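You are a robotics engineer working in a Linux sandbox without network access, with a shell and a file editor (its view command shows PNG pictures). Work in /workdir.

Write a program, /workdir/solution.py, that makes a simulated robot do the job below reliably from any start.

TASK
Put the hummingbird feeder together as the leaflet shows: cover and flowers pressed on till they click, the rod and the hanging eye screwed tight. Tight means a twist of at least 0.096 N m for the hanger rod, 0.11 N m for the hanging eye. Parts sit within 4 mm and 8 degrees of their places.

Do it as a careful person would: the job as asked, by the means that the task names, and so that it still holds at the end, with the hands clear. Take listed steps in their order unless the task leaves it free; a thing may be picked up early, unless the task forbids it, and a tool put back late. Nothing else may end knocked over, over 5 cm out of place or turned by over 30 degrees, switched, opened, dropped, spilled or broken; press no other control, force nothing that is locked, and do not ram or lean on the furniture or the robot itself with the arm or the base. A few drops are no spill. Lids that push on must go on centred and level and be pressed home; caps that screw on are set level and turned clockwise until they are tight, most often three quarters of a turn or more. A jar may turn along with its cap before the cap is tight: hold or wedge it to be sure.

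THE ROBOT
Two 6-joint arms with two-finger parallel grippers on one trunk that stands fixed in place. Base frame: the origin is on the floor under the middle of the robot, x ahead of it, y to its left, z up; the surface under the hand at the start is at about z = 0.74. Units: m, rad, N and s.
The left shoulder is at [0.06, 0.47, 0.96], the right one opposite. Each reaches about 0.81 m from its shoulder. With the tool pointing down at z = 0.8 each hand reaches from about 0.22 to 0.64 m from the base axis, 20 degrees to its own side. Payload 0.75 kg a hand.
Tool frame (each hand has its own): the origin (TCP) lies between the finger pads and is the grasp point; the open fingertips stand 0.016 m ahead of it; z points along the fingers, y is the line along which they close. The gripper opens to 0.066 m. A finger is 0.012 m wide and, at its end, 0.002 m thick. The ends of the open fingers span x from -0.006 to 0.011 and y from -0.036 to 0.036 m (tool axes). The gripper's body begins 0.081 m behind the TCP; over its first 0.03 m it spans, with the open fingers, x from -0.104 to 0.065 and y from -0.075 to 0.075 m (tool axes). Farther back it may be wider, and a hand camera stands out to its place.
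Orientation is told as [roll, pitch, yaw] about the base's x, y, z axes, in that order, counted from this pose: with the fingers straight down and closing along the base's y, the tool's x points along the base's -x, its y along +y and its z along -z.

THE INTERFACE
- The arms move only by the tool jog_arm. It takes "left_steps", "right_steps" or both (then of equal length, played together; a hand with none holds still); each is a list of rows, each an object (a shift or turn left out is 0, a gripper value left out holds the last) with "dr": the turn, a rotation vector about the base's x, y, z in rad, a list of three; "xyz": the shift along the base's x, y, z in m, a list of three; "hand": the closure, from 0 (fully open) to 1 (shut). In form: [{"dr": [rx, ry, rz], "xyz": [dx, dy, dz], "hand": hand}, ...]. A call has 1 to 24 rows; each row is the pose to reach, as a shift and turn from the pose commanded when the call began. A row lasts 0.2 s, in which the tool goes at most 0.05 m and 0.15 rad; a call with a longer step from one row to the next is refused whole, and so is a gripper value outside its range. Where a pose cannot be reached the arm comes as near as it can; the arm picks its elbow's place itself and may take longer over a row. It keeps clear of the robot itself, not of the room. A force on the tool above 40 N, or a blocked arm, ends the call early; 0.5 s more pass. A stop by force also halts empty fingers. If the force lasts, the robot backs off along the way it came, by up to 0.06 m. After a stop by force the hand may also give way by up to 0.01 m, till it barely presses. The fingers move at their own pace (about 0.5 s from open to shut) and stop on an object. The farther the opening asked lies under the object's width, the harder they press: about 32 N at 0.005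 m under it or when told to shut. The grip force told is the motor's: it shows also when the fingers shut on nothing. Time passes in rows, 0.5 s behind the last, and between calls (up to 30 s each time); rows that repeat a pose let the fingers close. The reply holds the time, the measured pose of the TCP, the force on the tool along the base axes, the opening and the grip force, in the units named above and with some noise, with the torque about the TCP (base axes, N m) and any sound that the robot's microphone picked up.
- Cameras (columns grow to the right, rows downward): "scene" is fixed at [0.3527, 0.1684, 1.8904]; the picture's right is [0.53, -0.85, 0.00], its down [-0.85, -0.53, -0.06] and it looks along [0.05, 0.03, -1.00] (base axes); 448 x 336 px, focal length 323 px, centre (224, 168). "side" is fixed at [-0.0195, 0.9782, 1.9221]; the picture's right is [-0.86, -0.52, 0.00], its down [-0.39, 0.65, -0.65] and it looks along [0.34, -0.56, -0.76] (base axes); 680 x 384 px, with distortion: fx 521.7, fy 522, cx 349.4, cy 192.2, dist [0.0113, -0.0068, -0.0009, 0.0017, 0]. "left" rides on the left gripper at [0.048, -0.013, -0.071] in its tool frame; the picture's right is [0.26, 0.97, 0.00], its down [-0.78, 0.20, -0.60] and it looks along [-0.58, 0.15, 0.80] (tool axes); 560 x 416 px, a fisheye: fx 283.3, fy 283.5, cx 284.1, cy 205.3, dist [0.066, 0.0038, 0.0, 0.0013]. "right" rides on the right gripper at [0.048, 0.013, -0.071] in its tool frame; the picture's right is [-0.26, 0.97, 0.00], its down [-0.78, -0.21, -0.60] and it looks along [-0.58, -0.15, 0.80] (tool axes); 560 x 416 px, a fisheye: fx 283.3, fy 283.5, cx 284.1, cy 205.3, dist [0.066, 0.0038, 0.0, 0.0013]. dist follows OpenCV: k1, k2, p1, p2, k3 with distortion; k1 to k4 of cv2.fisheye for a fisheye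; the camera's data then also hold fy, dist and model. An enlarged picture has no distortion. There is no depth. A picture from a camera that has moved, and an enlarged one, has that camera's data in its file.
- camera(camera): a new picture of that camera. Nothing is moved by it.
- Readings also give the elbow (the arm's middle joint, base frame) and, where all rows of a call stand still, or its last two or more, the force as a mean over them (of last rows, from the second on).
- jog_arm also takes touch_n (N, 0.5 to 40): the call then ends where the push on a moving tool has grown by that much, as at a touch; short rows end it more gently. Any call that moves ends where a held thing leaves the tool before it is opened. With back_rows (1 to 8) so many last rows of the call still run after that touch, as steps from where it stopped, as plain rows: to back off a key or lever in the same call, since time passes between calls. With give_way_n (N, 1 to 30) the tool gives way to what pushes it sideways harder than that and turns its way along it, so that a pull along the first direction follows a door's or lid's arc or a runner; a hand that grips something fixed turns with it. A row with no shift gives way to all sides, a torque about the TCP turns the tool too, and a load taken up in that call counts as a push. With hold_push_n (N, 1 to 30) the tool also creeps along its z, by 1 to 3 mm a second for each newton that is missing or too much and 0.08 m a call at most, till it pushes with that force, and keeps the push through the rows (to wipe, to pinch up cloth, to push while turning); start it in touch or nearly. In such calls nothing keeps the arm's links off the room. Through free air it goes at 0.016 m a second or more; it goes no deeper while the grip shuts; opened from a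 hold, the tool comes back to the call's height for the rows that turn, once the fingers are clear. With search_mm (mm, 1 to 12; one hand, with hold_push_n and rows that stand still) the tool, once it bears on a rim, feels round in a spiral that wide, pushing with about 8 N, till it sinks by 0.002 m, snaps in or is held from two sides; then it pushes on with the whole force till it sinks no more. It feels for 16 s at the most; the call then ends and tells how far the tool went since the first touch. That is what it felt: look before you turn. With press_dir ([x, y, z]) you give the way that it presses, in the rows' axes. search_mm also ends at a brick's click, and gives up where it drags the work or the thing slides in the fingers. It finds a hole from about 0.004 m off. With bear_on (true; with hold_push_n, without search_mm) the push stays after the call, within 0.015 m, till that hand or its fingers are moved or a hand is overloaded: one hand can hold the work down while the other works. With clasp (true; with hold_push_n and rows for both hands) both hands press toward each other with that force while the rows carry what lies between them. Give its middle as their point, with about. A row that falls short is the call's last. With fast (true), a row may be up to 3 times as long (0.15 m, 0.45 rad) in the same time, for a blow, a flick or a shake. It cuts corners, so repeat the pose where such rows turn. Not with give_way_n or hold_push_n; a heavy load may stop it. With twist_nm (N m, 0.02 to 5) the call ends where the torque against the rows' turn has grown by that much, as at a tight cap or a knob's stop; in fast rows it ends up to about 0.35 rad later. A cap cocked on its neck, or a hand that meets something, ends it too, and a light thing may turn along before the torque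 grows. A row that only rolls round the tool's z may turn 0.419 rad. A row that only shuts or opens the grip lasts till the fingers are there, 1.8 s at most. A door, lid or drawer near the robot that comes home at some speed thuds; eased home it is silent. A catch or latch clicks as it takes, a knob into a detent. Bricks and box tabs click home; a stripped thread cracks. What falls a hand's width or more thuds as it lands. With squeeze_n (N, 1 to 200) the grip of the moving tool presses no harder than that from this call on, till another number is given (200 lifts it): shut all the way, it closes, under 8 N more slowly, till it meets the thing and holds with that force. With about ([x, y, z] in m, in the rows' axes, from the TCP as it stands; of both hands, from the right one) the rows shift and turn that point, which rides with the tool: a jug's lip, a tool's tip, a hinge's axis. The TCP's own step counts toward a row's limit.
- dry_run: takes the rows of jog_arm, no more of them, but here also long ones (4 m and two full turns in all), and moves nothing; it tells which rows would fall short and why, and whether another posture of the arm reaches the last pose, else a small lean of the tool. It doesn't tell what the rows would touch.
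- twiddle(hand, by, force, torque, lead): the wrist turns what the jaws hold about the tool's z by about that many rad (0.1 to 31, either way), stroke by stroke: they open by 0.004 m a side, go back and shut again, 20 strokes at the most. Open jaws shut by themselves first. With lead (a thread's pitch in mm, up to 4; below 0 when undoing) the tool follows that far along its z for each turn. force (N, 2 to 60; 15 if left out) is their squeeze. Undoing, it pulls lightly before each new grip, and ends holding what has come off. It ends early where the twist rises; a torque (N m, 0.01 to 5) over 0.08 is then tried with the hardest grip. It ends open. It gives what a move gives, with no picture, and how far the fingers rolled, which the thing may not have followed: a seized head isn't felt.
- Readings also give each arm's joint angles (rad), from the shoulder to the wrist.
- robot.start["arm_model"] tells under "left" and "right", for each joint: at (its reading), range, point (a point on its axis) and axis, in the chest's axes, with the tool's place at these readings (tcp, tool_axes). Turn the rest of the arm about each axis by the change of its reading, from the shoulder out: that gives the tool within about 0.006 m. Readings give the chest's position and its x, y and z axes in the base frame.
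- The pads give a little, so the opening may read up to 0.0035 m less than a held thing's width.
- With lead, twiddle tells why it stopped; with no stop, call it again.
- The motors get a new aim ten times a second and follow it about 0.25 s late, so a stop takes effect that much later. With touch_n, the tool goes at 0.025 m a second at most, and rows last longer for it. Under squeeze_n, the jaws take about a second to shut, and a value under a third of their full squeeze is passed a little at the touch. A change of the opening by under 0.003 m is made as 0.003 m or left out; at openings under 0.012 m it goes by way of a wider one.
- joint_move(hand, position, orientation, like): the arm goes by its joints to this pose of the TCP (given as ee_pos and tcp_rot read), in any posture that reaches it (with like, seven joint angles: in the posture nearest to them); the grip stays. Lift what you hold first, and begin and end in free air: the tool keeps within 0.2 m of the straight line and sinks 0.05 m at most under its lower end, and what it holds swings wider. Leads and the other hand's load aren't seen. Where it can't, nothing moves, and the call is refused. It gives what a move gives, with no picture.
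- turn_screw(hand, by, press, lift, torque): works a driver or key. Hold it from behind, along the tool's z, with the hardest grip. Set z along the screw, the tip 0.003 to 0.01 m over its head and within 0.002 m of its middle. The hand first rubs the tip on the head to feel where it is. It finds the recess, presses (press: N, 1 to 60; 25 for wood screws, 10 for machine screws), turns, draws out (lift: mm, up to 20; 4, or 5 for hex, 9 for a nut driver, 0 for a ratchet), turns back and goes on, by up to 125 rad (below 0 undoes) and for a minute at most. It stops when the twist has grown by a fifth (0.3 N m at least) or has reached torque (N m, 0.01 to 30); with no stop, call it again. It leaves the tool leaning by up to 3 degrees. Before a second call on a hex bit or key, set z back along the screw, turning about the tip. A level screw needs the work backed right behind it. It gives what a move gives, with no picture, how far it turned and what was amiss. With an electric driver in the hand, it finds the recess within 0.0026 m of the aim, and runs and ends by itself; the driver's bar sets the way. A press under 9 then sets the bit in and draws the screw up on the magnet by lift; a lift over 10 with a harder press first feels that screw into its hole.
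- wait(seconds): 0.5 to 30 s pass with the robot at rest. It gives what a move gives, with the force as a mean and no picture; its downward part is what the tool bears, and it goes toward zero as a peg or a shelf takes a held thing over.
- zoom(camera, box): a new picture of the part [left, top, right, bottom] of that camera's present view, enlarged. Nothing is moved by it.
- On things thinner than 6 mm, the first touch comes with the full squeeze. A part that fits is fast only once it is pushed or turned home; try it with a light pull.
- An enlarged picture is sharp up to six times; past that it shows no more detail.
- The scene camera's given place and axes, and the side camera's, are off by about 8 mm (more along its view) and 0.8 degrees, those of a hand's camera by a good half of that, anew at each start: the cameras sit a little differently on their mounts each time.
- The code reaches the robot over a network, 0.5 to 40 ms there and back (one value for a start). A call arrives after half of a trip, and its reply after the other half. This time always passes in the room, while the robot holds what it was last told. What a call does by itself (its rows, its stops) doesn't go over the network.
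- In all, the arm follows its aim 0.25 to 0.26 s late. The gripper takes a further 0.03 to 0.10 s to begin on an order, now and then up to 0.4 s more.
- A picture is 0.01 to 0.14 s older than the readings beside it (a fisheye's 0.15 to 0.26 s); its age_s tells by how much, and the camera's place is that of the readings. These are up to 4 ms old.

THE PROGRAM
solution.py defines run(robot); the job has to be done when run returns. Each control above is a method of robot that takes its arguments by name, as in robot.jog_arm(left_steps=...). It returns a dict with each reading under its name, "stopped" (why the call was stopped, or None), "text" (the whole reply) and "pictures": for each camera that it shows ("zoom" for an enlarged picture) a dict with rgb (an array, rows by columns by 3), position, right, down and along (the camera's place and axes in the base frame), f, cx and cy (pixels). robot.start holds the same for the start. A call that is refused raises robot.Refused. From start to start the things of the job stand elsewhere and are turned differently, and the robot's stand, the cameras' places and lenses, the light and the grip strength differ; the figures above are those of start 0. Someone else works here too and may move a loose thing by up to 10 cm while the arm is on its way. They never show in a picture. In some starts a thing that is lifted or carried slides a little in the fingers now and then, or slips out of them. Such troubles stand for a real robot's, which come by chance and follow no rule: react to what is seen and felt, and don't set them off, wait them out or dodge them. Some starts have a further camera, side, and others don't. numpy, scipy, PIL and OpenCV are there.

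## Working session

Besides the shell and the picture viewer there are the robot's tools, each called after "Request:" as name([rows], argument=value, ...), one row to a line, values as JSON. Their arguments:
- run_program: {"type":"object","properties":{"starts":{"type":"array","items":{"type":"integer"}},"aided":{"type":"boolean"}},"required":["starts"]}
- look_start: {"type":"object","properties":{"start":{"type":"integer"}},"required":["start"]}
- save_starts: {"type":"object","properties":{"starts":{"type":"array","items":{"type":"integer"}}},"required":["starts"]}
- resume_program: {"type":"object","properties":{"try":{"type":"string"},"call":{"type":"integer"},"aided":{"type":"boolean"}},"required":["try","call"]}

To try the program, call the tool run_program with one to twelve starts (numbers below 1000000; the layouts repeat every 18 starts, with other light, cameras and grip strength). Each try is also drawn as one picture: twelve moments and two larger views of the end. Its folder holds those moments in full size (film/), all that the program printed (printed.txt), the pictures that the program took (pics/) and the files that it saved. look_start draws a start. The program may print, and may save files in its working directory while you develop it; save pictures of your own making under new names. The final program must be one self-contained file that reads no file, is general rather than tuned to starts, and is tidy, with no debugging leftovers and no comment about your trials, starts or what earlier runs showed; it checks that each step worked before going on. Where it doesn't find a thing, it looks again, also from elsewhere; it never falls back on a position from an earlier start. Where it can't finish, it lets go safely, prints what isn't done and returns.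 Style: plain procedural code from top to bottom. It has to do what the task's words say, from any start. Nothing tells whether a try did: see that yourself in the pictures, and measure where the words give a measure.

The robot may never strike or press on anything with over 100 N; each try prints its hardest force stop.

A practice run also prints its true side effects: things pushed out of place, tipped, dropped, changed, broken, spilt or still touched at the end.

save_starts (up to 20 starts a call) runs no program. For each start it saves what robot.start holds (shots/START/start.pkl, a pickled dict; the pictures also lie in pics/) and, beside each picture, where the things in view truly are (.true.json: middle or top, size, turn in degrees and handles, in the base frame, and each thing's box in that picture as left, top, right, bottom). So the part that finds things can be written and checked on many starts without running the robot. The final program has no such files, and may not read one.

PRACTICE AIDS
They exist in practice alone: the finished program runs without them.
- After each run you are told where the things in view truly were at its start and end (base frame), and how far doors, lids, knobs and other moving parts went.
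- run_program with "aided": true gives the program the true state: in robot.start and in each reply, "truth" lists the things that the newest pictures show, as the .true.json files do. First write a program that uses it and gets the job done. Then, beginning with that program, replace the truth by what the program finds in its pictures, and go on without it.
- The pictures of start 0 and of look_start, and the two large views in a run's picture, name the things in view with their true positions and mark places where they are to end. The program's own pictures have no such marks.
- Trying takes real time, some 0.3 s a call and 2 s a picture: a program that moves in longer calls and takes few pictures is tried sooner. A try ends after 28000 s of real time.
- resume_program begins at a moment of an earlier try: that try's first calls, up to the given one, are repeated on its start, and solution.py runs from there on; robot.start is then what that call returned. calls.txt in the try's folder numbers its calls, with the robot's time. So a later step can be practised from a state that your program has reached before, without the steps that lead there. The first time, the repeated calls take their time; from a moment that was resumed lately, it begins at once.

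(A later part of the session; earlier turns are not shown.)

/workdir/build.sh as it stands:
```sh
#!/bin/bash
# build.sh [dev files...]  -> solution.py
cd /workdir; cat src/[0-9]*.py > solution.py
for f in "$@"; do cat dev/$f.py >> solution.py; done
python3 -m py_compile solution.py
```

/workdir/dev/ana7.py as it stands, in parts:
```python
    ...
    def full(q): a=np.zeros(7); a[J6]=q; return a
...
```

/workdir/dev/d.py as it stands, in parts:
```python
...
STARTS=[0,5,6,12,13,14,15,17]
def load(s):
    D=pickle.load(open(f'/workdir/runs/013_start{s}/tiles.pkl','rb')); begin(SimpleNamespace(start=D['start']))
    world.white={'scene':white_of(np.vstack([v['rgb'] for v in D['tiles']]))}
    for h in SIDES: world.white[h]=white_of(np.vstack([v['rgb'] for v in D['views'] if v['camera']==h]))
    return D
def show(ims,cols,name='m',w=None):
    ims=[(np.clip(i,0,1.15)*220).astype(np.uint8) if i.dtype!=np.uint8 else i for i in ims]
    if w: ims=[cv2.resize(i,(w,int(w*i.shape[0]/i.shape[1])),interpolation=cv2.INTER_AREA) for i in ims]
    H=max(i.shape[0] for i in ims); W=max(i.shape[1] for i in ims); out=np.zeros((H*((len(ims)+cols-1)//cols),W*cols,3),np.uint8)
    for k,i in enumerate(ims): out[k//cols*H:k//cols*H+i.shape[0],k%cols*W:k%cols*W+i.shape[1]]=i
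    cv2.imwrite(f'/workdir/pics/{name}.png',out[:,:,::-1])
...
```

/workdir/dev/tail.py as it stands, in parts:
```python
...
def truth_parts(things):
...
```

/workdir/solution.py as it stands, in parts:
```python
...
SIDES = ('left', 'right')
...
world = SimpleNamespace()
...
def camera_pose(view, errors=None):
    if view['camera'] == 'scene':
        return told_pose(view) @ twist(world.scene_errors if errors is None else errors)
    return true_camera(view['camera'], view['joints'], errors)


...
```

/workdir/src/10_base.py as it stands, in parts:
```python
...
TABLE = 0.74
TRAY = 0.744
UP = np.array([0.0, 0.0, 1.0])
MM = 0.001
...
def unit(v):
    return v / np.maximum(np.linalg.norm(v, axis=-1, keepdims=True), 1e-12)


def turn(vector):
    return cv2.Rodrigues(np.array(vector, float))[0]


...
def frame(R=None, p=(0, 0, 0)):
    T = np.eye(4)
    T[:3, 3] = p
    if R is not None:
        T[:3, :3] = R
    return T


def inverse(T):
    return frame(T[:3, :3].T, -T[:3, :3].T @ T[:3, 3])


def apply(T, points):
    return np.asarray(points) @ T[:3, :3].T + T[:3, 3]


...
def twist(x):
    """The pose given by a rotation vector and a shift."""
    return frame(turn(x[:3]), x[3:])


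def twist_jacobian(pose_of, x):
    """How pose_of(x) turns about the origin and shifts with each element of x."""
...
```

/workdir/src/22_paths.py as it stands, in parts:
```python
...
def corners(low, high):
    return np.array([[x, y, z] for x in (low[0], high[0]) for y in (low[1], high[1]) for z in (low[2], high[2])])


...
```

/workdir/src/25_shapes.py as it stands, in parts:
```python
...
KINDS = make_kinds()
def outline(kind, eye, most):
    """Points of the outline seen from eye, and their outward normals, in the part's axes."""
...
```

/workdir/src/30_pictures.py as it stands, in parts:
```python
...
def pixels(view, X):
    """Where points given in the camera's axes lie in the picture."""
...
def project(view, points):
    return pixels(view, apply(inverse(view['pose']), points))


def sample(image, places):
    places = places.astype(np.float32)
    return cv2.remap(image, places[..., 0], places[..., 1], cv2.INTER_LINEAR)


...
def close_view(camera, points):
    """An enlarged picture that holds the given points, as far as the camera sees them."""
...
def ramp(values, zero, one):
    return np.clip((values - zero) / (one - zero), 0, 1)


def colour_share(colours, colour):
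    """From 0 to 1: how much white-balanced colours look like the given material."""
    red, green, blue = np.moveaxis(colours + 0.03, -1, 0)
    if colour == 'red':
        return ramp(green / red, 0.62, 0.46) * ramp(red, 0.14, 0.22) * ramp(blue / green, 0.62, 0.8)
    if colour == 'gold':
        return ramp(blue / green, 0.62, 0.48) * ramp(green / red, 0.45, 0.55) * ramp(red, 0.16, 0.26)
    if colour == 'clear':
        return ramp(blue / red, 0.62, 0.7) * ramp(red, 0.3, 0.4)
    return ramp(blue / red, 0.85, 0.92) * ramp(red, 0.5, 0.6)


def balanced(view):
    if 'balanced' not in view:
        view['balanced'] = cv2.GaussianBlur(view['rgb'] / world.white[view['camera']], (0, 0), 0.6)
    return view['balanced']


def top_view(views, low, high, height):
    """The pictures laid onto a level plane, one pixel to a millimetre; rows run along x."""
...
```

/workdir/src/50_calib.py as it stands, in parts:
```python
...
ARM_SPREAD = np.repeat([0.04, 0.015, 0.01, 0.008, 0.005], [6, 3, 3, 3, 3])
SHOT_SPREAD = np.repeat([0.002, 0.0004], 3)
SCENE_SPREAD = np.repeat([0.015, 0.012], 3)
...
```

View /workdir/pics/m.png

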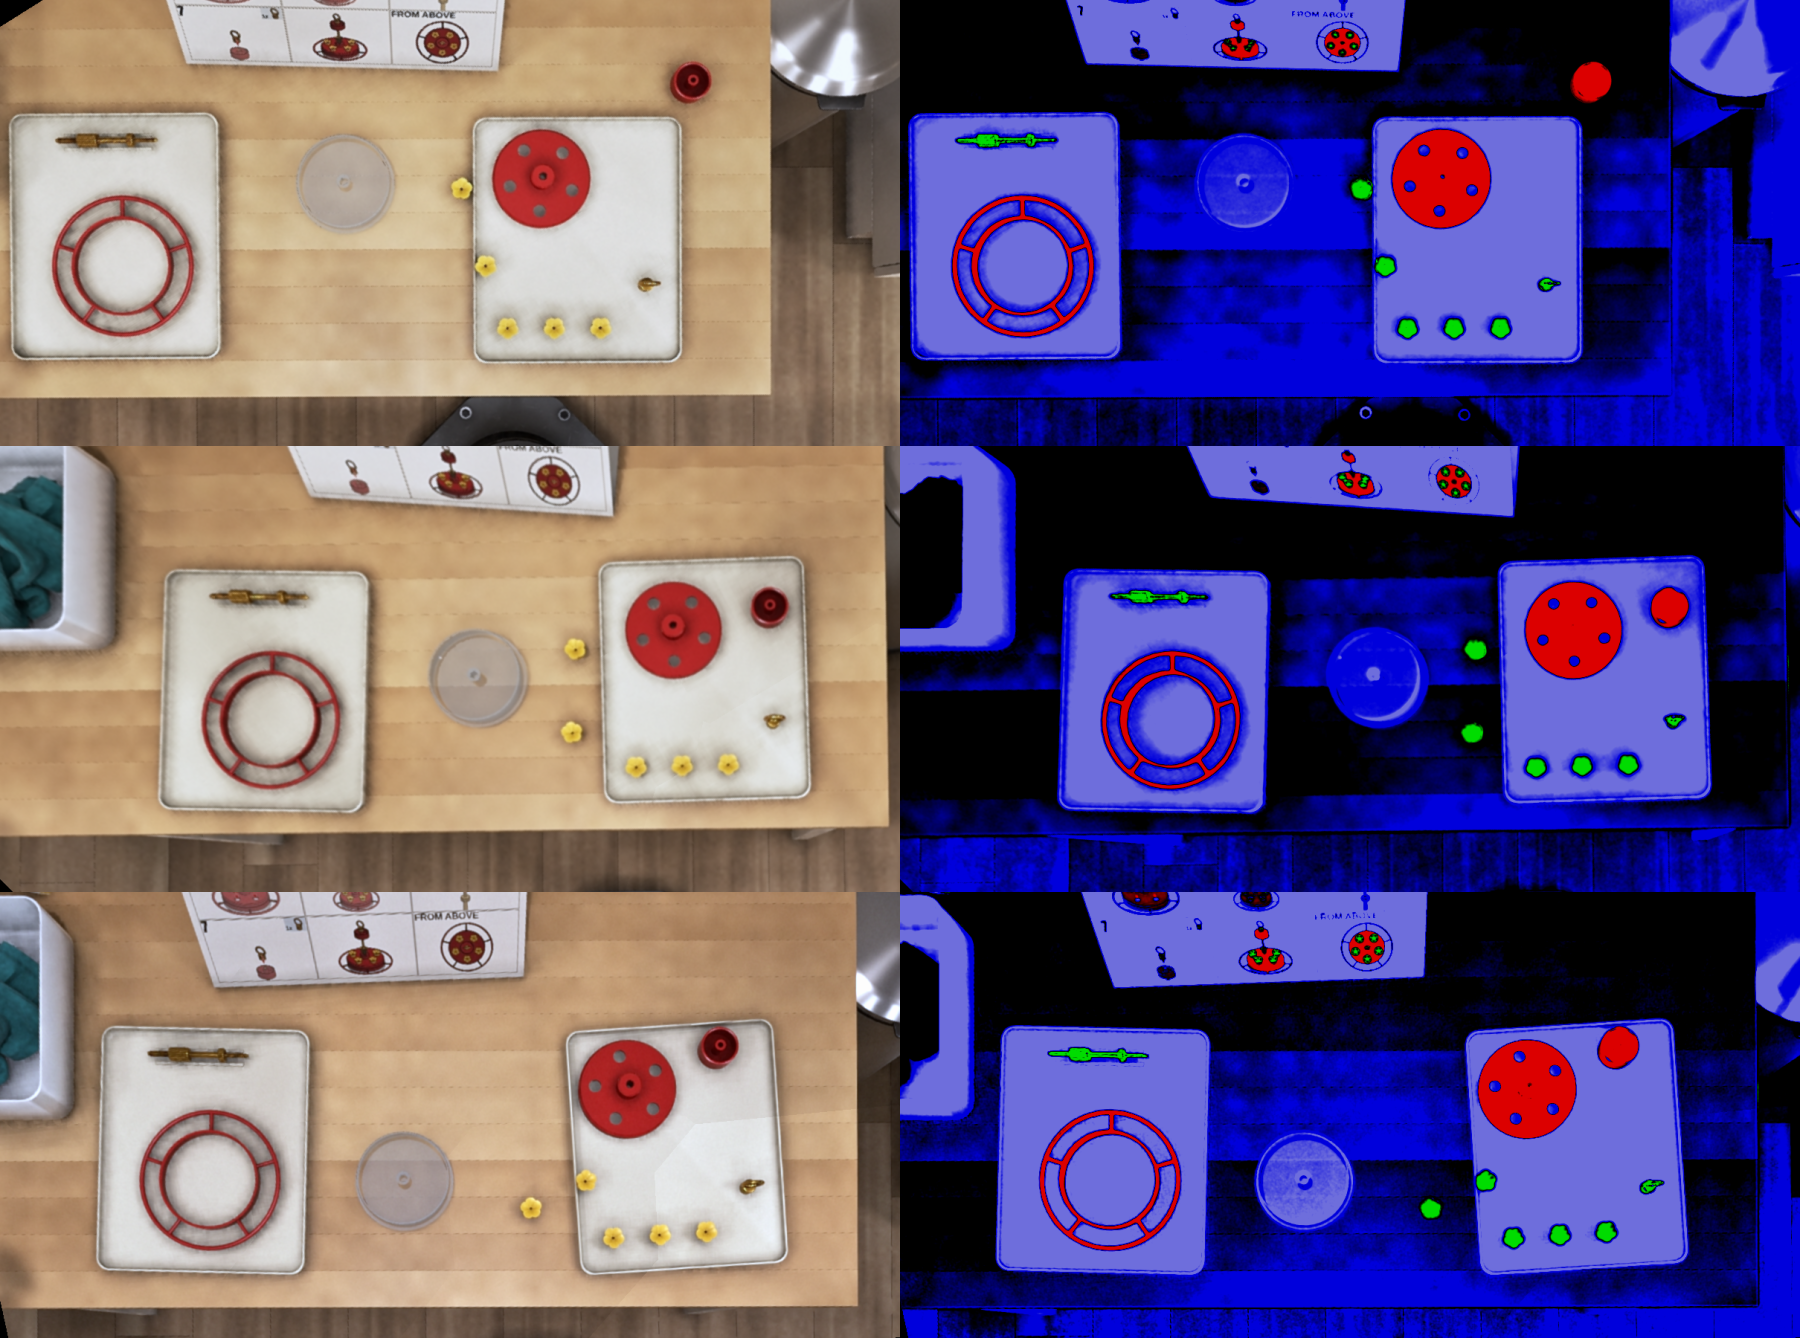

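```bash
cd /workdir/src; python3 - <<'E'
s=open('30_pictures.py').read()
s=s.replace("return ramp(blue / red, 0.62, 0.7) * ramp(red, 0.3, 0.4)","return ramp(blue / red, 0.72, 0.8) * ramp(red, 0.3, 0.4)")
open('30_pictures.py','w').write(s)
E
cat > 35_fit.py <<'E'

# ---------------------------------------------------------------- fitting outlines

CONTRAST = dict(red=(1, -1, 0), gold=(0, 1, -1), clear=(-1, 0, 1))
DARK = 0.24


def find_edges(view, colour, places, ways, reach):
    """Search across an outline for the edge of a material: its offset in pixels, and whether it was found."""
    offsets = np.arange(-reach - 3, reach + 3.1, 0.5)
    colours = sample(balanced(view), places[:, None] + ways[:, None] * offsets[:, None])
    share = colour_share(colours, colour)
    tint = np.log(colours + 0.06) @ np.float32(CONTRAST[colour])
    count = len(offsets) - 12

    def mean(values, first, last):
        return sum(values[:, k:k + count] for k in range(first, last)) / (last - first)

    if reach > 3:
        score = mean(share, 1, 6) - mean(share, 7, 12)
        good = score > 0.45
        score = score - 0.25 * np.abs(offsets[6:-6]) / reach
    else:
        step = mean(tint, 2, 6) - mean(tint, 7, 11)
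        peak = np.pad((step[:, 1:-1] >= step[:, :-2]) & (step[:, 1:-1] >= step[:, 2:]), ((0, 0), (1, 1)))
        good = peak & (step > (0.05 if colour == 'clear' else 0.12)) & (mean(share, 9, 13) < 0.4)
        score = good * (1 + np.minimum(step, 0.4) - 0.1 * np.abs(offsets[6:-6]))
    rows, best = np.arange(len(places)), score.argmax(axis=1)
    across = colours[rows[:, None], best[:, None] + np.arange(13)] ** GAMMA
    inner, outer = across[:, 1:3].mean(axis=1), across[:, 10:12].mean(axis=1)
    change = inner - outer - 0.6 * (inner - outer).mean(axis=1, keepdims=True)
    cover = ((across[:, 2:11] - outer[:, None]) * change[:, None]).sum(axis=2)
    cover /= np.maximum(((inner - outer) * change).sum(axis=1, keepdims=True), 1e-5)
    found = good[rows, best] & (outer.max(axis=1) > DARK ** GAMMA)
    return offsets[best + 6] + 0.5 * (np.clip(cover, 0, 1).sum(axis=1) - 4.5), found
GAMMA=1.0

def match(view, kind, pose, reach, camera=None):
    """Lay a part's outline on a picture: how far its edges lie off, and how a twist of the part would move them."""
    seen = inverse(view['pose'] if camera is None else camera) @ pose
    shape = KINDS[kind]
    size = view['f'] * max(shape.radius, shape.height / 3) / np.linalg.norm(seen[:3, 3])
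    points, normals = outline(kind, inverse(seen)[:3, 3], int(np.clip(5 * size, 40, 700)))
    X = apply(seen, points)
    places = pixels(view, X)
    ways = (pixels(view, X + 1e-5 * normals @ seen[:3, :3].T) - places) / 1e-5
    keep = (X[:, 2] > 0.02) & np.all((places > 5) & (places < np.array(view['rgb'].shape[1::-1]) - 6), axis=1)
    if not keep.any():
        return SimpleNamespace(off=np.zeros(0), effect=np.zeros((0, 6)), total=len(keep), absent=0)
    places, scale, ways = places[keep], np.linalg.norm(ways[keep], axis=1), unit(ways[keep])
    off, found = find_edges(view, shape.colour, places, ways, reach)
    inside = sample(balanced(view), (places - 2 * ways)[:, None])[:, 0]
    absent = ~found & (colour_share(inside, shape.colour) < 0.2) & (inside.max(axis=1) > 1.5 * DARK)
    points, normals = apply(pose, points[keep]), normals[keep] @ pose[:3, :3].T
    effect = np.c_[np.cross(points, normals), normals] * scale[:, None]
    return SimpleNamespace(off=off[found], effect=effect[found], total=len(keep), absent=absent.sum(),places=places,found=found)


def weights(off, reach):
    return 1 / (1 + (off / (0.25 * reach)) ** 2) / (0.5 * reach) ** 2


def fit(views, kind, pose, spread, reaches):
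    """Move a part from pose, as far as spread allows about its own axes, until its outline fits the pictures.

    Gives the pose and a score: the share of the outline that is seen, less the share that is plainly not there."""
    x, prior = np.zeros(6), np.diag(np.asarray(spread, float) ** -2)
    for reach in reaches:
        matches = [match(view, kind, pose @ twist(x), reach) for view in views]
        off = np.concatenate([m.off for m in matches])
        effect = np.vstack([m.effect for m in matches]) @ twist_jacobian(lambda y: pose @ twist(y), x)
        weight, step = weights(0.3 * off, reach), np.zeros(6)
        for _ in range(5):
            step = np.linalg.solve(effect.T * weight @ effect + prior, effect.T * weight @ off - prior @ x)
            weight = weights(off - effect @ step, reach)
        x = x + step
    confirmed = np.sum(np.abs(off - effect @ step) < 1.0)
    return pose @ twist(x), (confirmed - sum(m.absent for m in matches)) / sum(m.total for m in matches)

E
cat > 40_find.py <<'E'

# ---------------------------------------------------------------- finding the parts from above

AREA_LOW, AREA_HIGH = np.array([0.22, -0.45]), np.array([0.82, 0.76])
COUNTS = dict(ring=1, cover=1, bowl=1, moat=1, rod=1, flower=5, eye=1)
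BANDS = dict(ring=(89, 93, 97, 103), cover=(0, 62, 70, 76), bowl=(0, 58, 68, 76), moat=(0, 22, 30, 35),
             flower=(0, 12, 18, 22), eye=(0, 8, 20, 24))
RESTING = (0.003, 0.003, 0.5, 0.02, 0.02, 0.002)


def scene_views():
    square = 0.17 * corners((-1, -1, 0), (1, 1, 0))
    return [close_view('scene', square + (x, y, TRAY)) for x in (0.39, 0.65) for y in (-0.3, 0.0, 0.3, 0.6)]


def map_point(cell, height):
    return np.array([*(AREA_LOW + np.asarray(cell) * MM), height])


def map_cells(points):
    return np.round((np.asarray(points)[..., :2] - AREA_LOW) / MM).astype(int)


def round_spots(share, kind, count):
    """The cells of the map that look most like a round part of this kind."""
    first, last, out_first, out_last = BANDS[kind]
    radius = np.hypot(*np.mgrid[-out_last:out_last + 1, -out_last:out_last + 1])
    inner, outer = (radius >= first) & (radius <= last), (radius >= out_first) & (radius <= out_last)
    score = cv2.filter2D(share, -1, inner / inner.sum() - outer / outer.sum())
    spots = []
    while len(spots) < count and score.max() > 0.35:
        spots.append(np.unravel_index(score.argmax(), score.shape))
        cv2.circle(score, (int(spots[-1][1]), int(spots[-1][0])), last + 8, 0, -1)
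    return spots


def lying_pose(kind, middle, angle):
    """A part on its side, its top toward angle."""
    R = turn(UP * angle) @ turn([0, np.pi / 2, 0])
    return frame(R, middle - R[:, 2] * KINDS[kind].height / 2)


def rod_guesses(share):
    count, labels = cv2.connectedComponents((cv2.blur(share, (5, 5)) > 0.3).astype(np.uint8))
    guesses = []
    for label in np.flatnonzero(np.bincount(labels.ravel()) > 500)[1:]:
        cells = np.argwhere(labels == label)
        way = np.linalg.eigh(np.cov(cells.T))[1][:, 1]
        along = (cells - cells.mean(axis=0)) @ way
        if 100 < np.ptp(along) < 180:
            middle = map_point(cells.mean(axis=0) + way * (along.max() + along.min()) / 2, TRAY + 0.009)
            guesses.append([lying_pose('rod', middle, np.arctan2(way[1], way[0]) + flip) for flip in (0, np.pi)])
    return guesses


def upright_guesses(share, kind):
    period = dict(ring=0.4, cover=0.4, flower=0.4, eye=1.0).get(kind)
    yaws = np.arange(6) * period * np.pi / 6 if period else [0.0]
    return [[frame(turn(UP * yaw), map_point(spot, TABLE if kind == 'bowl' else TRAY)) for yaw in yaws]
            for spot in round_spots(share, kind, COUNTS[kind] + 2)]


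def best_view(views, point):
    return max(views, key=lambda view: np.minimum(project(view, point), view['rgb'].shape[1::-1] - project(view, point)).min())


def resting_spread(pose):
    """How a part that stands or lies on a level top may differ from a guess, about its own axes."""
    level = np.abs(pose[2, :3]) > 0.7
    return np.r_[np.where(level, 0.3, 0.003), np.where(level, 0.002, 0.01)]


def detect(views, wanted):
    """Find so many parts of each kind in the scene camera's pictures."""
    image = top_view(views, AREA_LOW, AREA_HIGH, TRAY + 0.011)
    shares = {colour: colour_share(image, colour) for colour in CONTRAST}
    found = []
    for kind in [kind for kind in COUNTS if kind in wanted]:
        share = shares[KINDS[kind].colour]
        fits = []
        for guesses in rod_guesses(share) if kind == 'rod' else upright_guesses(share, kind):
            view = best_view(views, guesses[0][:3, 3])
            fits.append(max((fit([view], kind, pose, resting_spread(pose), (8, 5, 3, 2, 2)) for pose in guesses),
                            key=lambda result: result[1]))
        print(kind,[round(f[1],2) for f in fits])
        for pose, score in sorted(fits, key=lambda result: -result[1])[:wanted[kind]]:
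            if score > 0.15:
                found.append(SimpleNamespace(kind=kind, pose=pose))
                hull = cv2.convexHull(map_cells(apply(pose, KINDS[kind].cloud))[:, ::-1].astype(np.int32))
                cv2.fillConvexPoly(share, hull, 0)
    return found

E
cd ..; ./build.sh tail; cat >> dev/d.py <<'E'
def overlay(view,parts,scale=1,cam=None):
    im=cv2.resize(view['rgb'],None,fx=scale,fy=scale,interpolation=cv2.INTER_CUBIC)
    for p in parts:
        m=match(view,p.kind,p.pose,3,cam)
        if not hasattr(m,'places'): continue
        for u,k in zip(m.places,m.found): cv2.circle(im,tuple(np.round(((u+.5)*scale-.5)*8).astype(int).tolist()),6,(0,255,0) if k else (0,80,255),-1,cv2.LINE_AA,3)
    return im
def centre(p): return apply(p.pose,(0,0,KINDS[p.kind].height/2))
def errs(parts,truth):
    T=truth_parts(truth); out=[]
    for p in parts:
        c=[t for t in T if t.kind==p.kind]
        if c: t=min(c,key=lambda t:np.linalg.norm(centre(t)-centre(p))); out.append(1000*(centre(p)-centre(t)))
        else: out.append(np.full(3,np.nan))
    return np.array(out)
E
cat > dev/t1.py <<'E'
from d import *
for s in STARTS:
    D=load(s); t=time.time(); P=detect(D['tiles'],COUNTS); e=errs(P,D['truth']); print(s,len(P),round(time.time()-t,1),np.nanmedian(e,0),np.round(np.linalg.norm((e-np.nanmedian(e,0))[:,:2],axis=1),1))
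    if s==12: show([overlay(D['tiles'][k],P,2) for k in (1,3,4,7)],2)
E
cd dev; python3 t1.py | tr '\n' ' ' | sed 's/ring/\nring/g'
```

```text
ring [np.float64(0.69)] cover [np.float64(0.87)] bowl [np.float64(0.45), np.float64(0.09), np.float64(0.01)] moat [np.float64(0.71), np.float64(0.19), np.float64(-0.27)] rod [np.float64(0.86)] flower [np.float64(0.61), np.float64(0.66), np.float64(0.63), np.float64(0.69), np.float64(0.59)] eye [np.float64(0.55)] 0 11 0.8 [13.89  8.67  0.48] [2.3 1.2 1.9 1.6 2.2 1.  0.  0.5 0.7 0.4 1.2] 
ring [np.float64(0.51)] cover [np.float64(0.87)] bowl [np.float64(0.33), np.float64(-0.36), np.float64(0.07)] moat [np.float64(0.69), np.float64(0.21), np.float64(-0.2)] rod [np.float64(0.76)] flower [np.float64(0.57), np.float64(0.76), np.float64(0.79), np.float64(0.76), np.float64(0.73), np.float64(0.24)] eye [np.float64(0.55)] 5 11 0.8 [  2.26 -15.53   0.38] [10.8  1.6  6.6  6.1 10.4  0.   1.5  1.9  3.8  2.2  4.5] 
ring [np.float64(0.78)] cover [np.float64(0.88)] bowl [np.float64(0.45), np.float64(-0.03), np.float64(-0.05)] moat [np.float64(0.45), np.float64(-0.19), np.float64(-0.05)] rod [] flower [np.float64(0.72), np.float64(0.54), np.float64(0.76), np.float64(0.78), np.float64(0.79), np.float64(0.13), np.float64(-0.08)] eye [np.float64(0.1), np.float64(0.63), np.float64(0.14)] 6 10 0.9 [12.98 -2.57  0.36] [8.1 1.8 4.1 4.5 1.8 1.6 3.1 2.7 2.3 1.8] 
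ring [np.float64(0.54)] cover [np.float64(0.75)] bowl [np.float64(0.43), np.float64(-0.06), np.float64(-0.05)] moat [np.float64(0.34), np.float64(0.08), np.float64(-0.33)] rod [np.float64(0.56)] flower [np.float64(0.63), np.float64(0.73), np.float64(0.6), np.float64(0.63), np.float64(0.7)] eye [np.float64(0.57)] 12 11 0.8 [-18.15   0.82   0.16] [ 6.4  1.8  3.4  2.3 11.5  3.1  2.2  2.3  0.   1.1  3. ] 
ring [np.float64(0.57)] cover [np.float64(0.87)] bowl [np.float64(0.49), np.float64(-0.13), np.float64(-0.09)] moat [np.float64(0.65), np.float64(0.3), np.float64(-0.04)] rod [np.float64(0.88)] flower [np.float64(0.67), np.float64(0.78), np.float64(0.73), np.float64(0.62), np.float64(0.73)] eye [np.float64(0.43)] 13 11 0.8 [18.76  2.74  0.39] [4.5 1.6 2.6 1.4 6.  0.8 1.5 1.5 0.3 0.9 1.3] 
ring [np.float64(0.52)] cover [np.float64(0.87)] bowl [np.float64(0.5), np.float64(0.09), np.float64(-0.16)] moat [np.float64(0.62), np.float64(0.19), np.float64(-0.14)] rod [np.float64(0.69)] flower [np.float64(0.56), np.float64(0.65), np.float64(0.69), np.float64(0.66), np.float64(0.75), np.float64(-0.14)] eye [np.float64(0.59)] 14 11 0.8 [-9.55 -9.97  0.33] [2.1 1.2 1.2 1.5 2.4 0.  0.  1.3 0.2 1.2 0.8] 
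ring [np.float64(0.31)] cover [np.float64(0.79)] bowl [np.float64(0.47), np.float64(0.01), np.float64(-0.14)] moat [np.float64(0.53), np.float64(0.11), np.float64(-0.25)] rod [np.float64(0.69)] flower [np.float64(0.68), np.float64(0.7), np.float64(0.67), np.float64(0.72), np.float64(0.7), np.float64(-0.05)] eye [np.float64(0.55)] 15 11 0.8 [ 1.05 18.31  0.2 ] [5.4 1.5 2.5 2.7 5.7 0.7 0.3 2.  2.8 1.1 2.7] 
ring [np.float64(0.53)] cover [np.float64(0.87)] bowl [np.float64(0.31), np.float64(-0.09), np.float64(0.06)] moat [np.float64(0.53), np.float64(-0.47), np.float64(-0.41)] rod [np.float64(0.59)] flower [np.float64(0.62), np.float64(0.64), np.float64(0.62), np.float64(0.73), np.float64(0.74), np.float64(-0.08)] eye [np.float64(0.66)] 17 11 0.8 [ 1.53 10.18  0.38] [3.8 1.3 2.6 4.2 5.5 1.8 2.2 1.1 0.5 1.7 1.8] 
```

View /workdir/pics/m.png

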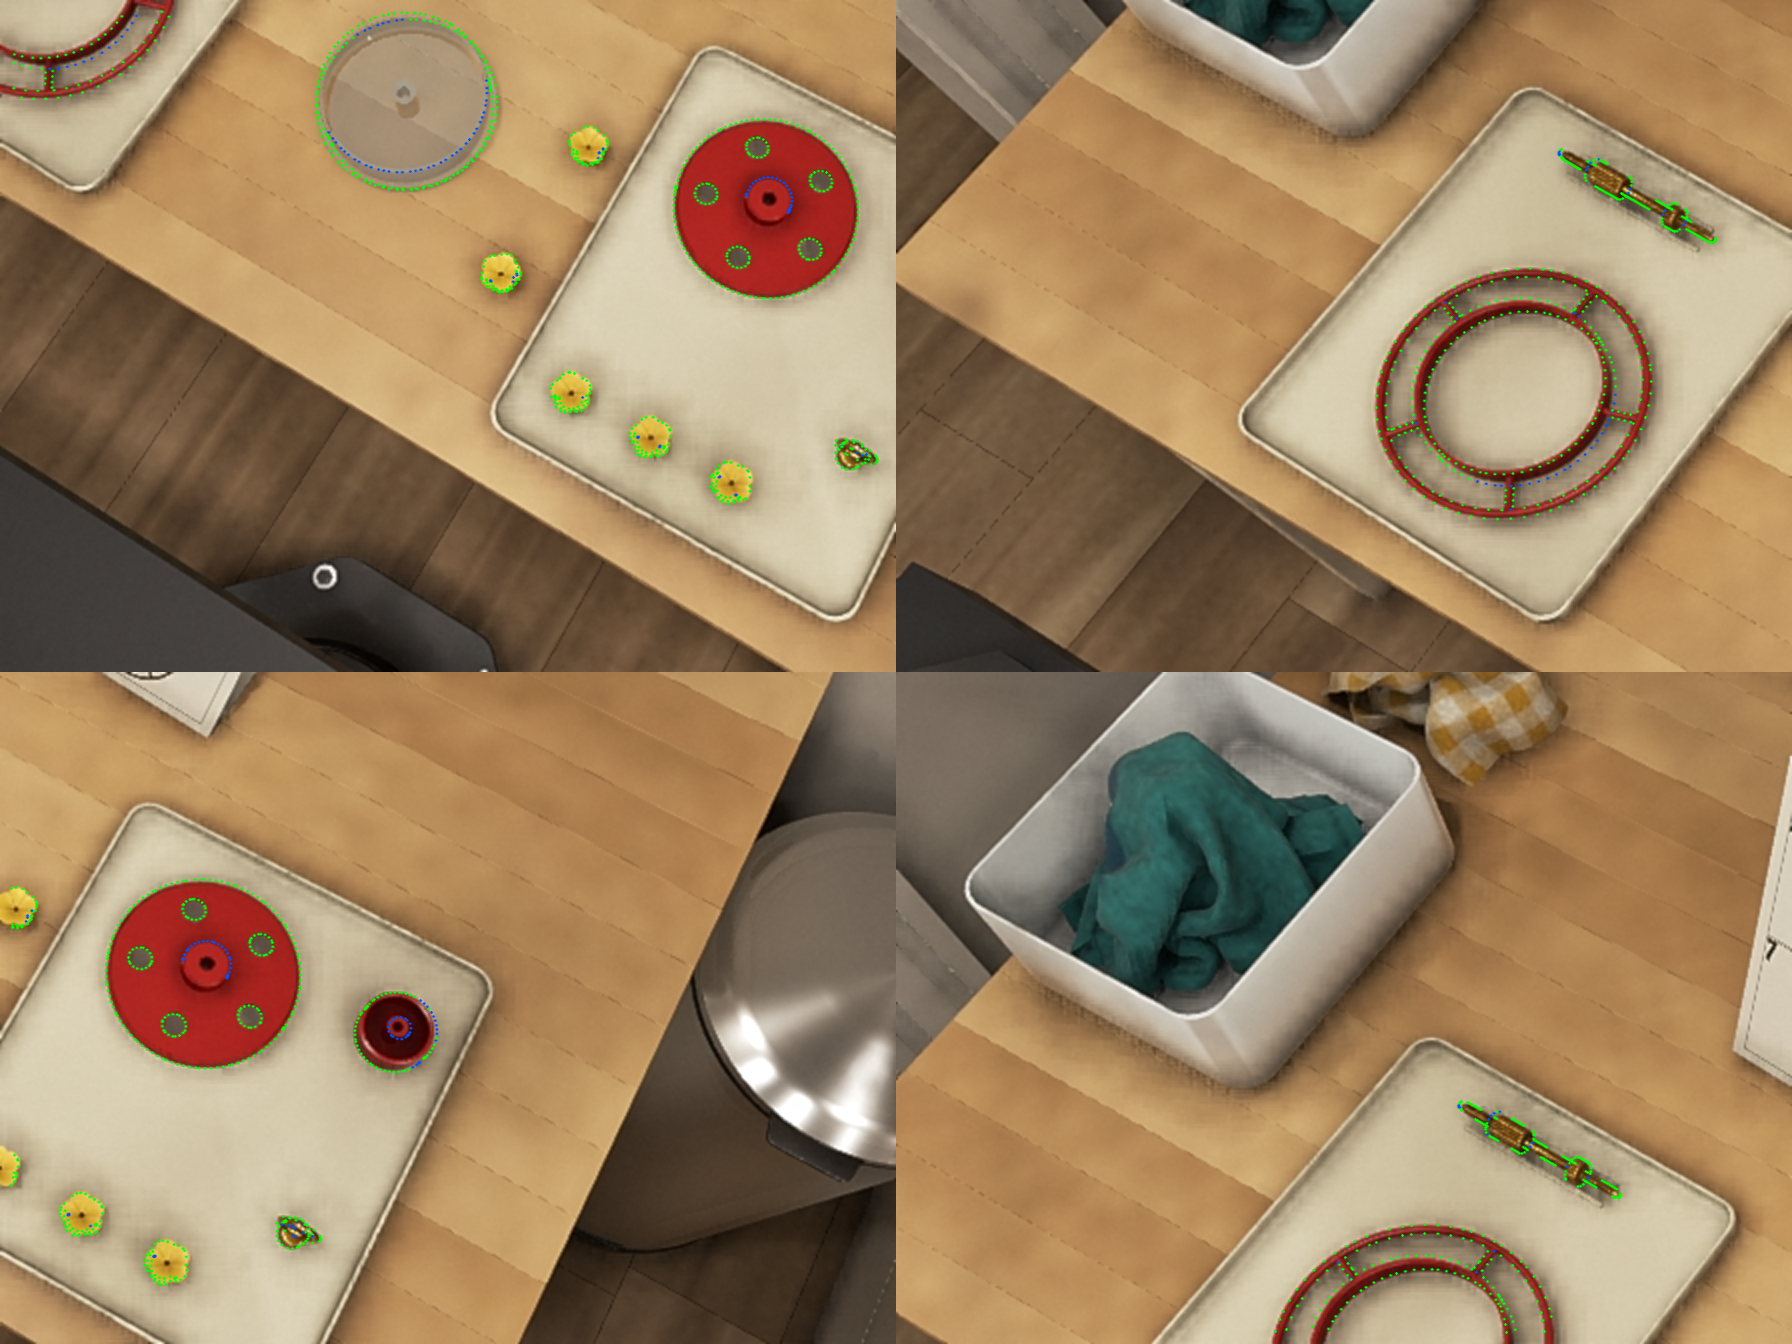

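```bash
cd /workdir/src; sed -i '/print(kind,/d' 40_find.py; cat >> 50_calib.py <<'E'

def rough_aim(view):
    """The turn of a hand's camera that lays the known parts best over their colours in its picture."""
    turns = np.radians(np.mgrid[-9:9.1:1.5, -9:9.1:1.5, -4:4.1:4].reshape(3, -1).T)
    matrices, score = Rotation.from_rotvec(turns).as_matrix(), -0.5 * np.linalg.norm(turns, axis=1)
    for colour in ('red', 'gold'):
        share = cv2.GaussianBlur(colour_share(balanced(view), colour), (0, 0), 3)
        for part in [part for part in world.parts if KINDS[part.kind].colour == colour]:
            cloud = KINDS[part.kind].cloud
            points = apply(inverse(view['pose']) @ part.pose, cloud[::len(cloud) // 30])
            score = score + np.sqrt(KINDS[part.kind].radius / 0.014) * sample(share, pixels(view, points @ matrices)).mean(axis=1)
    return np.r_[turns[score.argmax()], 0, 0, 0]


def adjust(views, parts, reaches):
    """Fit the errors of the arms and the scene camera, and the parts' places, to all pictures at once."""
    spreads = dict(left=ARM_SPREAD, right=ARM_SPREAD, scene=SCENE_SPREAD)
    values = dict(left=world.arms['left'].errors, right=world.arms['right'].errors, scene=world.scene_errors)
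    origins = [part.pose for part in parts]
    for k, part in enumerate(parts):
        spreads[k], values[k] = resting_spread(part.pose) * (1, 1, 1, 2, 2, 1), np.zeros(6)
        if part.kind == 'flower':
            spreads[k][:2] = 0.05
    for k, view in enumerate(views):
        spreads['shot', k], values['shot', k] = SHOT_SPREAD, view['aim']
    ends = np.cumsum([len(value) for value in values.values()])
    slots = {key: np.arange(end - len(values[key]), end) for key, end in zip(values, ends)}
    x = np.concatenate(list(values.values()))
    for reach in reaches:
        prior = np.concatenate([spreads[key] * (1e-3 if isinstance(key, tuple) and views[key[1]]['camera'] == 'scene' else
                                                max(1, reach - 3) if isinstance(key, tuple) else 1) for key in values]) ** -2
        H, b = np.diag(prior), -prior * x
        effects = [twist_jacobian(lambda y: origin @ twist(y), x[slots[k]]) for k, origin in enumerate(origins)]
        for n, view in enumerate(views):
            own = np.r_[slots[view['camera']], slots['shot', n]]

            def camera_at(y):
                return camera_pose(view, y[:-6]) @ twist(y[-6:])
            camera, moved = camera_at(x[own]), twist_jacobian(camera_at, x[own])
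            view['support'] = 0
            for k, part in enumerate(parts):
                m = match(view, part.kind, origins[k] @ twist(x[slots[k]]), reach, camera)
                if len(m.off) < max(10, m.absent):
                    continue
                weight = weights(m.off * (0.5 if reach > 3 else 1), reach) * 0.5
                J, columns = m.effect @ np.c_[-moved, effects[k]], np.r_[own, slots[k]]
                H[np.ix_(columns, columns)] += J.T * weight @ J
                b[columns] += J.T * weight @ m.off
                view['support'] += np.sum(np.abs(m.off) < 0.7)
        x = x + np.linalg.solve(H, b)
    world.scene_errors = x[slots['scene']]
    for side in SIDES:
        world.arms[side].errors = x[slots[side]]
    for k, part in enumerate(parts):
        part.pose = origins[k] @ twist(x[slots[k]])
    for k, view in enumerate(views):
        view['aim'], view['pose'] = x[slots['shot', k]], camera_pose(view)

E
cd ..; ./build.sh tail; cat > dev/t2.py <<'E'
from d import *
import solution
def calib(D,verbose=False):
    world.parts=detect(D['tiles'],COUNTS); P=[p for p in world.parts if p.kind!='bowl']
    for v in D['tiles']: v['aim']=np.zeros(6)
    views=list(D['tiles'])
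    for h in SIDES:
        mine=[v for v in D['views'] if v['camera']==h]
        for grp in (mine[:2],mine[2:5],mine[5:]):
            for v in grp: v['pose']=camera_pose(v); v['aim']=rough_aim(v)
            if verbose: print(np.degrees([np.linalg.norm(v['aim']) for v in grp]))
            views+=grp; adjust(views,P,(12,9,6,4,3))
    adjust(views,P,(3,2,2,2))
    return views,P
if __name__=='__main__':
  solution.GAMMA=float(sys.argv[1])
  for s in STARTS:
    D=load(s); t=time.time(); views,P=calib(D); e=errs(P,D['truth'])
    A=np.array([v['aim'] for v in views[8:]])
    print(s,round(time.time()-t),'mean',np.nanmedian(e,0),'dev',np.round(np.linalg.norm((e-np.nanmedian(e,0))[:,:2],axis=1),1),'z',e[:,2].round(1))
    print('  support',min(v['support'] for v in views[8:]),np.degrees(A[:,:3].std(0)),1000*A[:,3:].std(0),[ (np.degrees(world.arms[h].errors[:6]).round(1).tolist(),(1000*world.arms[h].errors[15:]).round(1).tolist()) for h in SIDES])
    pickle.dump(dict(errors={h:world.arms[h].errors for h in SIDES},scene=world.scene_errors,parts=world.parts,aims=[v['aim'] for v in views]),open(f'cal{s}.pkl','wb'))
E
cd dev; python3 t2.py 1
```

```text
0 6 mean [4.26 0.27 1.26] dev [3.1 0.6 2.  2.2 1.4 0.7 0.5 1.3 0.6 1.3] z [1.7 1.8 2.9 1.6 0.2 0.8 0.1 1.9 0.3 0.9]
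  support 133 [0.06 0.07 0.05] [0.22 0.22 0.23] [([0.9, 0.0, -0.1, -2.6, 0.2, -1.9], [-7.7, 1.3, 3.2]), ([0.1, -0.4, -0.0, -0.1, -0.9, -1.5], [0.9, 2.2, 3.1])]
5 6 mean [-0.89 -6.3   1.29] dev [2.4 0.6 1.9 2.  0.3 0.8 0.9 1.  0.5 1.1] z [1.3 1.7 1.7 1.4 1.3 1.2 1.2 1.2 1.4 0.9]
  support 211 [0.07 0.06 0.06] [0.22 0.24 0.21] [([0.4, 0.5, -0.1, -1.5, 2.3, 3.7], [-2.5, -3.4, 2.0]), ([1.1, 0.3, -0.2, -3.8, 0.1, -0.0], [-0.4, 0.8, -1.5])]
6 5 mean [ 3.38 -0.55  1.08] dev [2.4 1.2 2.2 0.2 0.8 2.2 1.3 0.6 0.7] z [ 2.6  1.3  0.9  1.1  0.3 -0.2  2.   1.9  0.7]
  support 169 [0.06 0.06 0.08] [0.18 0.23 0.22] [([-0.7, -0.0, -0.9, 3.2, -0.9, -2.0], [-2.4, -0.3, 2.8]), ([0.1, -0.1, 0.0, -0.5, 0.9, 3.2], [-0.5, 1.6, -1.8])]
12 5 mean [ 1.63 -1.18 -0.49] dev [3.7 1.4 3.6 3.2 1.5 1.  0.9 0.8 1.1 2.6] z [ 0.2 -0.4 -1.2 -1.3 -0.3 -0.4 -0.5 -0.6 -0.8 -0.4]
  support 166 [0.07 0.06 0.08] [0.19 0.26 0.21] [([2.0, 0.6, -0.1, -6.6, 0.7, -0.1], [-0.5, 0.4, 1.5]), ([0.0, 0.4, -0.4, 0.2, -0.9, -2.9], [1.6, -1.9, -6.4])]
13 6 mean [ 1.18 -1.13  0.12] dev [1.4 0.7 1.3 1.  0.2 0.9 1.1 0.7 1.3 1.2] z [ 1.8  0.9  0.9  2.2  0.1 -0.2 -0.2  0.2 -0.3  0. ]
  support 202 [0.06 0.06 0.06] [0.17 0.18 0.28] [([-0.3, -0.0, -0.2, 0.6, 1.5, -2.7], [0.6, -0.4, 0.2]), ([0.9, 0.2, -1.1, -3.5, 1.5, -4.2], [-0.7, 6.0, -6.7])]
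14 6 mean [-2.41 -5.41  0.37] dev [1.8 1.1 1.9 1.1 1.5 1.1 0.8 1.  0.3 1.2] z [ 1.2 -0.1 -0.5  1.1  0.2  0.4  0.3  0.7  0.9 -0.4]
  support 114 [0.15 0.09 0.08] [0.27 0.34 0.23] [([0.4, -0.4, 0.3, -2.1, -0.7, -1.1], [-2.3, 3.1, -5.2]), ([-0.4, -0.2, 0.1, 0.5, 1.5, -1.8], [3.1, 3.7, 5.2])]
15 6 mean [ 5.8   3.77 -0.64] dev [6.1 1.2 2.3 6.8 1.5 0.4 1.8 1.8 1.4 0.9] z [ 0.7 -0.5 -0.8  0.4 -0.6 -0.7 -1.1  0.2 -0.9 -1. ]
  support 198 [0.05 0.07 0.07] [0.18 0.19 0.17] [([-0.2, -0.1, -0.5, 2.1, 1.1, -2.7], [3.6, -4.8, 5.4]), ([0.5, 1.0, -0.3, -0.7, -1.3, -2.6], [0.6, -0.3, 7.3])]
17 6 mean [ 0.07 -0.75 -0.33] dev [2.3 1.3 2.  1.4 0.5 0.1 0.5 0.4 0.2 0.9] z [ 0.1 -0.2  0.4  0.4 -0.4 -0.6 -0.4 -0.2 -0.5 -0.7]
  support 144 [0.07 0.05 0.06] [0.15 0.24 0.27] [([-0.9, 0.2, -0.1, 2.4, -0.9, 1.3], [-0.5, 0.8, 5.7]), ([-0.1, -0.2, 0.3, 0.2, 0.4, -4.2], [0.5, -2.9, -3.5])]
```

```bash
cd /workdir/dev; sed -i 's/absent=absent.sum(),places=places,found=found)/absent=absent.sum(),places=places,found=found,local=apply(inverse(pose),points)[found],normal=(normals@pose[:3,:3])[found],scale=scale[found])/' ../src/35_fit.py; ../build.sh tail; cat >> d.py <<'E'
def loadcal(s):
    D=load(s); C=pickle.load(open(f'/workdir/dev/cal{s}.pkl','rb')); world.parts=C['parts']; world.scene_errors=C['scene']
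    for h in SIDES: world.arms[h].errors=C['errors'][h]
    for v,a in zip(D['tiles']+D['views'],C['aims']): v['aim']=a; v['pose']=camera_pose(v)@twist(a)
    return D
def groups(rows):
    out={}
    for kind,m in rows:
        for L,N,o,sc in zip(m.local*1000,m.normal,m.off,m.scale):
            r=np.hypot(L[0],L[1]); z=L[2]; nr=(N[0]*L[0]+N[1]*L[1])/max(r,1e-6)
            if kind=='cover' and 30<r<58: key=('hole',round(z,1))
            elif kind=='ring' and r>87: key=('hoop','out' if nr>.3 else 'in' if nr<-.3 else 'flat')
            elif kind=='ring' and r>69: key=('spoke',0)
            elif kind=='flower' and z>19: key=('petal',round(z,1),round(r*2)/2)
            elif kind=='eye' and z>16.1: key=('hoop','y' if abs(N[0])>.7 else 'out' if N@(L-(0,0,27.5))>0 else 'in')
            else:
                cre=np.abs(np.array(CREASE.get(kind,[]))-z).min()<.01
                key=(round(r,1),round(z,1) if cre else 'side')
            out.setdefault((kind,)+key,[]).append((o,sc/1000))
    for k in sorted(out,key=str):
        a=np.array(out[k])
        if len(a)>60: print(k,len(a),'px %.2f mm %.2f mad %.2f sc %.1f'%(np.median(a[:,0]),np.median(a[:,0]/a[:,1]),np.median(np.abs(a[:,0]-np.median(a[:,0]))),np.median(a[:,1])))
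CREASE={k:[z for z,n in zip(*np.unique(np.round(v.rows[np.abs(v.rows[:,1,2]-v.rows[:,2,2])>.01,0,2]*1000,3),return_counts=True))] for k,v in KINDS.items()}
E
cat > t3.py <<'E'
from d import *
import solution
solution.GAMMA=float(sys.argv[1]); rows=[]
for s in STARTS:
    D=loadcal(s)
    for v in D['views']:
        for p in world.parts:
            if p.kind=='bowl': continue
            m=match(v,p.kind,p.pose,3)
            if len(m.off)>10: rows.append((p.kind,m))
groups([r for r in rows if r[0] in sys.argv[2:]])
E
python3 t3.py 1 cover ring moat flower; echo; python3 t3.py 2.2 cover moat
```

```text
('cover', 'hole', np.float64(11.0)) 1905 px -0.05 mm -0.04 mad 0.28 sc 1.2
('cover', 'hole', np.float64(7.5)) 1542 px -0.40 mm -0.32 mad 0.39 sc 1.1
('cover', np.float64(14.5), np.float64(27.0)) 500 px -0.17 mm -0.22 mad 0.53 sc 0.8
('cover', np.float64(63.0), np.float64(11.0)) 3233 px -0.02 mm -0.02 mad 0.14 sc 0.7
('cover', np.float64(63.5), 'side') 92 px -0.01 mm -0.01 mad 0.11 sc 0.8
('cover', np.float64(64.5), 'side') 89 px -0.01 mm -0.01 mad 0.10 sc 0.8
('cover', np.float64(65.5), 'side') 95 px -0.02 mm -0.02 mad 0.11 sc 0.8
('cover', np.float64(66.0), 'side') 648 px -0.06 mm -0.05 mad 0.19 sc 1.0
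('cover', np.float64(66.0), np.float64(0.0)) 5662 px -0.14 mm -0.14 mad 0.27 sc 1.0
('cover', np.float64(66.0), np.float64(8.0)) 3736 px -0.06 mm -0.06 mad 0.13 sc 1.1
('flower', 'petal', np.float64(19.6), 12.5) 633 px 0.10 mm 0.07 mad 0.36 sc 1.3
('flower', 'petal', np.float64(19.6), 13.0) 1276 px 0.00 mm 0.00 mad 0.32 sc 1.3
('flower', 'petal', np.float64(19.6), 13.5) 1963 px 0.01 mm 0.01 mad 0.31 sc 1.3
('flower', 'petal', np.float64(19.6), 14.0) 2365 px 0.09 mm 0.07 mad 0.32 sc 1.3
('flower', 'petal', np.float64(19.9), 13.5) 77 px -0.17 mm -0.15 mad 0.18 sc 1.3
('flower', 'petal', np.float64(19.9), 14.0) 67 px -0.17 mm -0.12 mad 0.16 sc 1.2
('flower', 'petal', np.float64(20.0), 13.0) 91 px -0.12 mm -0.09 mad 0.22 sc 1.3
('flower', 'petal', np.float64(20.0), 13.5) 139 px -0.16 mm -0.13 mad 0.17 sc 1.3
('flower', 'petal', np.float64(20.0), 14.0) 140 px -0.13 mm -0.10 mad 0.23 sc 1.3
('flower', 'petal', np.float64(20.6), 13.0) 98 px -0.14 mm -0.11 mad 0.17 sc 1.3
('flower', 'petal', np.float64(20.6), 13.5) 118 px -0.19 mm -0.15 mad 0.17 sc 1.3
('flower', 'petal', np.float64(20.6), 14.0) 123 px -0.09 mm -0.06 mad 0.23 sc 1.3
('flower', 'petal', np.float64(20.7), 14.0) 80 px -0.16 mm -0.12 mad 0.27 sc 1.3
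('flower', 'petal', np.float64(21.0), 12.5) 1017 px -0.20 mm -0.15 mad 0.19 sc 1.2
('flower', 'petal', np.float64(21.0), 13.0) 2036 px -0.20 mm -0.15 mad 0.18 sc 1.2
('flower', 'petal', np.float64(21.0), 13.5) 3060 px -0.14 mm -0.10 mad 0.21 sc 1.3
('flower', 'petal', np.float64(21.0), 14.0) 3639 px -0.07 mm -0.05 mad 0.23 sc 1.3
('flower', np.float64(10.8), 'side') 1884 px 0.12 mm 0.10 mad 0.99 sc 1.2
('flower', np.float64(10.8), np.float64(7.3)) 3715 px -0.37 mm -0.30 mad 0.64 sc 1.2
('flower', np.float64(10.9), 'side') 1588 px 0.18 mm 0.16 mad 1.00 sc 1.2
('flower', np.float64(10.9), np.float64(7.3)) 3269 px -0.38 mm -0.33 mad 0.62 sc 1.2
('flower', np.float64(7.1), np.float64(0.0)) 1032 px 0.02 mm 0.02 mad 0.27 sc 1.1
('flower', np.float64(7.4), 'side') 77 px 0.05 mm 0.03 mad 0.29 sc 1.1
('flower', np.float64(7.8), 'side') 66 px -0.01 mm -0.01 mad 0.38 sc 1.1
('flower', np.float64(7.9), 'side') 64 px -0.08 mm -0.07 mad 0.35 sc 1.2
('flower', np.float64(8.1), 'side') 1962 px 1.36 mm 1.24 mad 0.94 sc 1.1
('flower', np.float64(8.1), np.float64(1.0)) 4203 px -0.28 mm -0.23 mad 0.59 sc 1.2
('moat', np.float64(24.3), np.float64(0.0)) 782 px -0.37 mm -0.46 mad 0.24 sc 0.8
('moat', np.float64(24.3), np.float64(21.0)) 1225 px -0.43 mm -0.47 mad 0.27 sc 0.7
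('moat', np.float64(24.6), 'side') 70 px -0.56 mm -0.63 mad 0.29 sc 0.8
('moat', np.float64(25.0), 'side') 1272 px -0.42 mm -0.49 mad 0.44 sc 1.0
('moat', np.float64(25.0), np.float64(0.7)) 1290 px -0.31 mm -0.29 mad 0.37 sc 1.2
('moat', np.float64(25.0), np.float64(20.3)) 1405 px 0.00 mm 0.00 mad 0.34 sc 1.3
('moat', np.float64(7.0), np.float64(24.0)) 201 px 0.55 mm 1.31 mad 1.11 sc 0.6
('ring', 'hoop', 'flat') 431 px -0.12 mm -0.27 mad 0.48 sc 0.4
('ring', 'hoop', 'in') 5401 px -0.58 mm -0.50 mad 0.35 sc 1.2
('ring', 'hoop', 'out') 6166 px 0.21 mm 0.17 mad 0.32 sc 1.2
('ring', 'spoke', 0) 3275 px 0.09 mm 0.07 mad 0.35 sc 1.2
('ring', np.float64(64.5), np.float64(-0.0)) 4847 px 0.45 mm 0.40 mad 0.66 sc 1.1
('ring', np.float64(64.5), np.float64(14.0)) 1682 px 1.24 mm 0.87 mad 0.94 sc 1.4
('ring', np.float64(67.5), 'side') 403 px -1.98 mm -1.67 mad 0.42 sc 1.3
('ring', np.float64(67.5), np.float64(0.0)) 914 px -1.72 mm -1.45 mad 0.60 sc 1.2
('ring', np.float64(67.5), np.float64(14.0)) 4356 px -1.66 mm -1.41 mad 0.47 sc 1.2

('cover', 'hole', np.float64(11.0)) 1908 px -0.20 mm -0.17 mad 0.25 sc 1.2
('cover', 'hole', np.float64(7.5)) 1543 px -0.73 mm -0.60 mad 0.50 sc 1.1
('cover', np.float64(14.5), np.float64(27.0)) 500 px 0.09 mm 0.11 mad 0.50 sc 0.8
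('cover', np.float64(63.0), np.float64(11.0)) 3233 px 0.31 mm 0.39 mad 0.16 sc 0.7
('cover', np.float64(63.5), 'side') 92 px 0.34 mm 0.41 mad 0.13 sc 0.8
('cover', np.float64(64.5), 'side') 89 px 0.35 mm 0.43 mad 0.13 sc 0.8
('cover', np.float64(65.5), 'side') 95 px 0.32 mm 0.38 mad 0.13 sc 0.8
('cover', np.float64(66.0), 'side') 648 px 0.23 mm 0.24 mad 0.24 sc 1.0
('cover', np.float64(66.0), np.float64(0.0)) 5662 px 0.24 mm 0.23 mad 0.27 sc 1.0
('cover', np.float64(66.0), np.float64(8.0)) 3736 px 0.29 mm 0.26 mad 0.14 sc 1.1
('moat', np.float64(24.3), np.float64(0.0)) 782 px 0.02 mm 0.03 mad 0.25 sc 0.8
('moat', np.float64(24.3), np.float64(21.0)) 1225 px -0.14 mm -0.17 mad 0.29 sc 0.7
('moat', np.float64(24.6), 'side') 70 px -0.29 mm -0.36 mad 0.39 sc 0.8
('moat', np.float64(25.0), 'side') 1272 px -0.13 mm -0.14 mad 0.42 sc 1.0
('moat', np.float64(25.0), np.float64(0.7)) 1290 px -0.00 mm -0.00 mad 0.36 sc 1.2
('moat', np.float64(25.0), np.float64(20.3)) 1405 px 0.16 mm 0.12 mad 0.39 sc 1.3
('moat', np.float64(7.0), np.float64(24.0)) 201 px 0.90 mm 2.03 mad 1.12 sc 0.6
```

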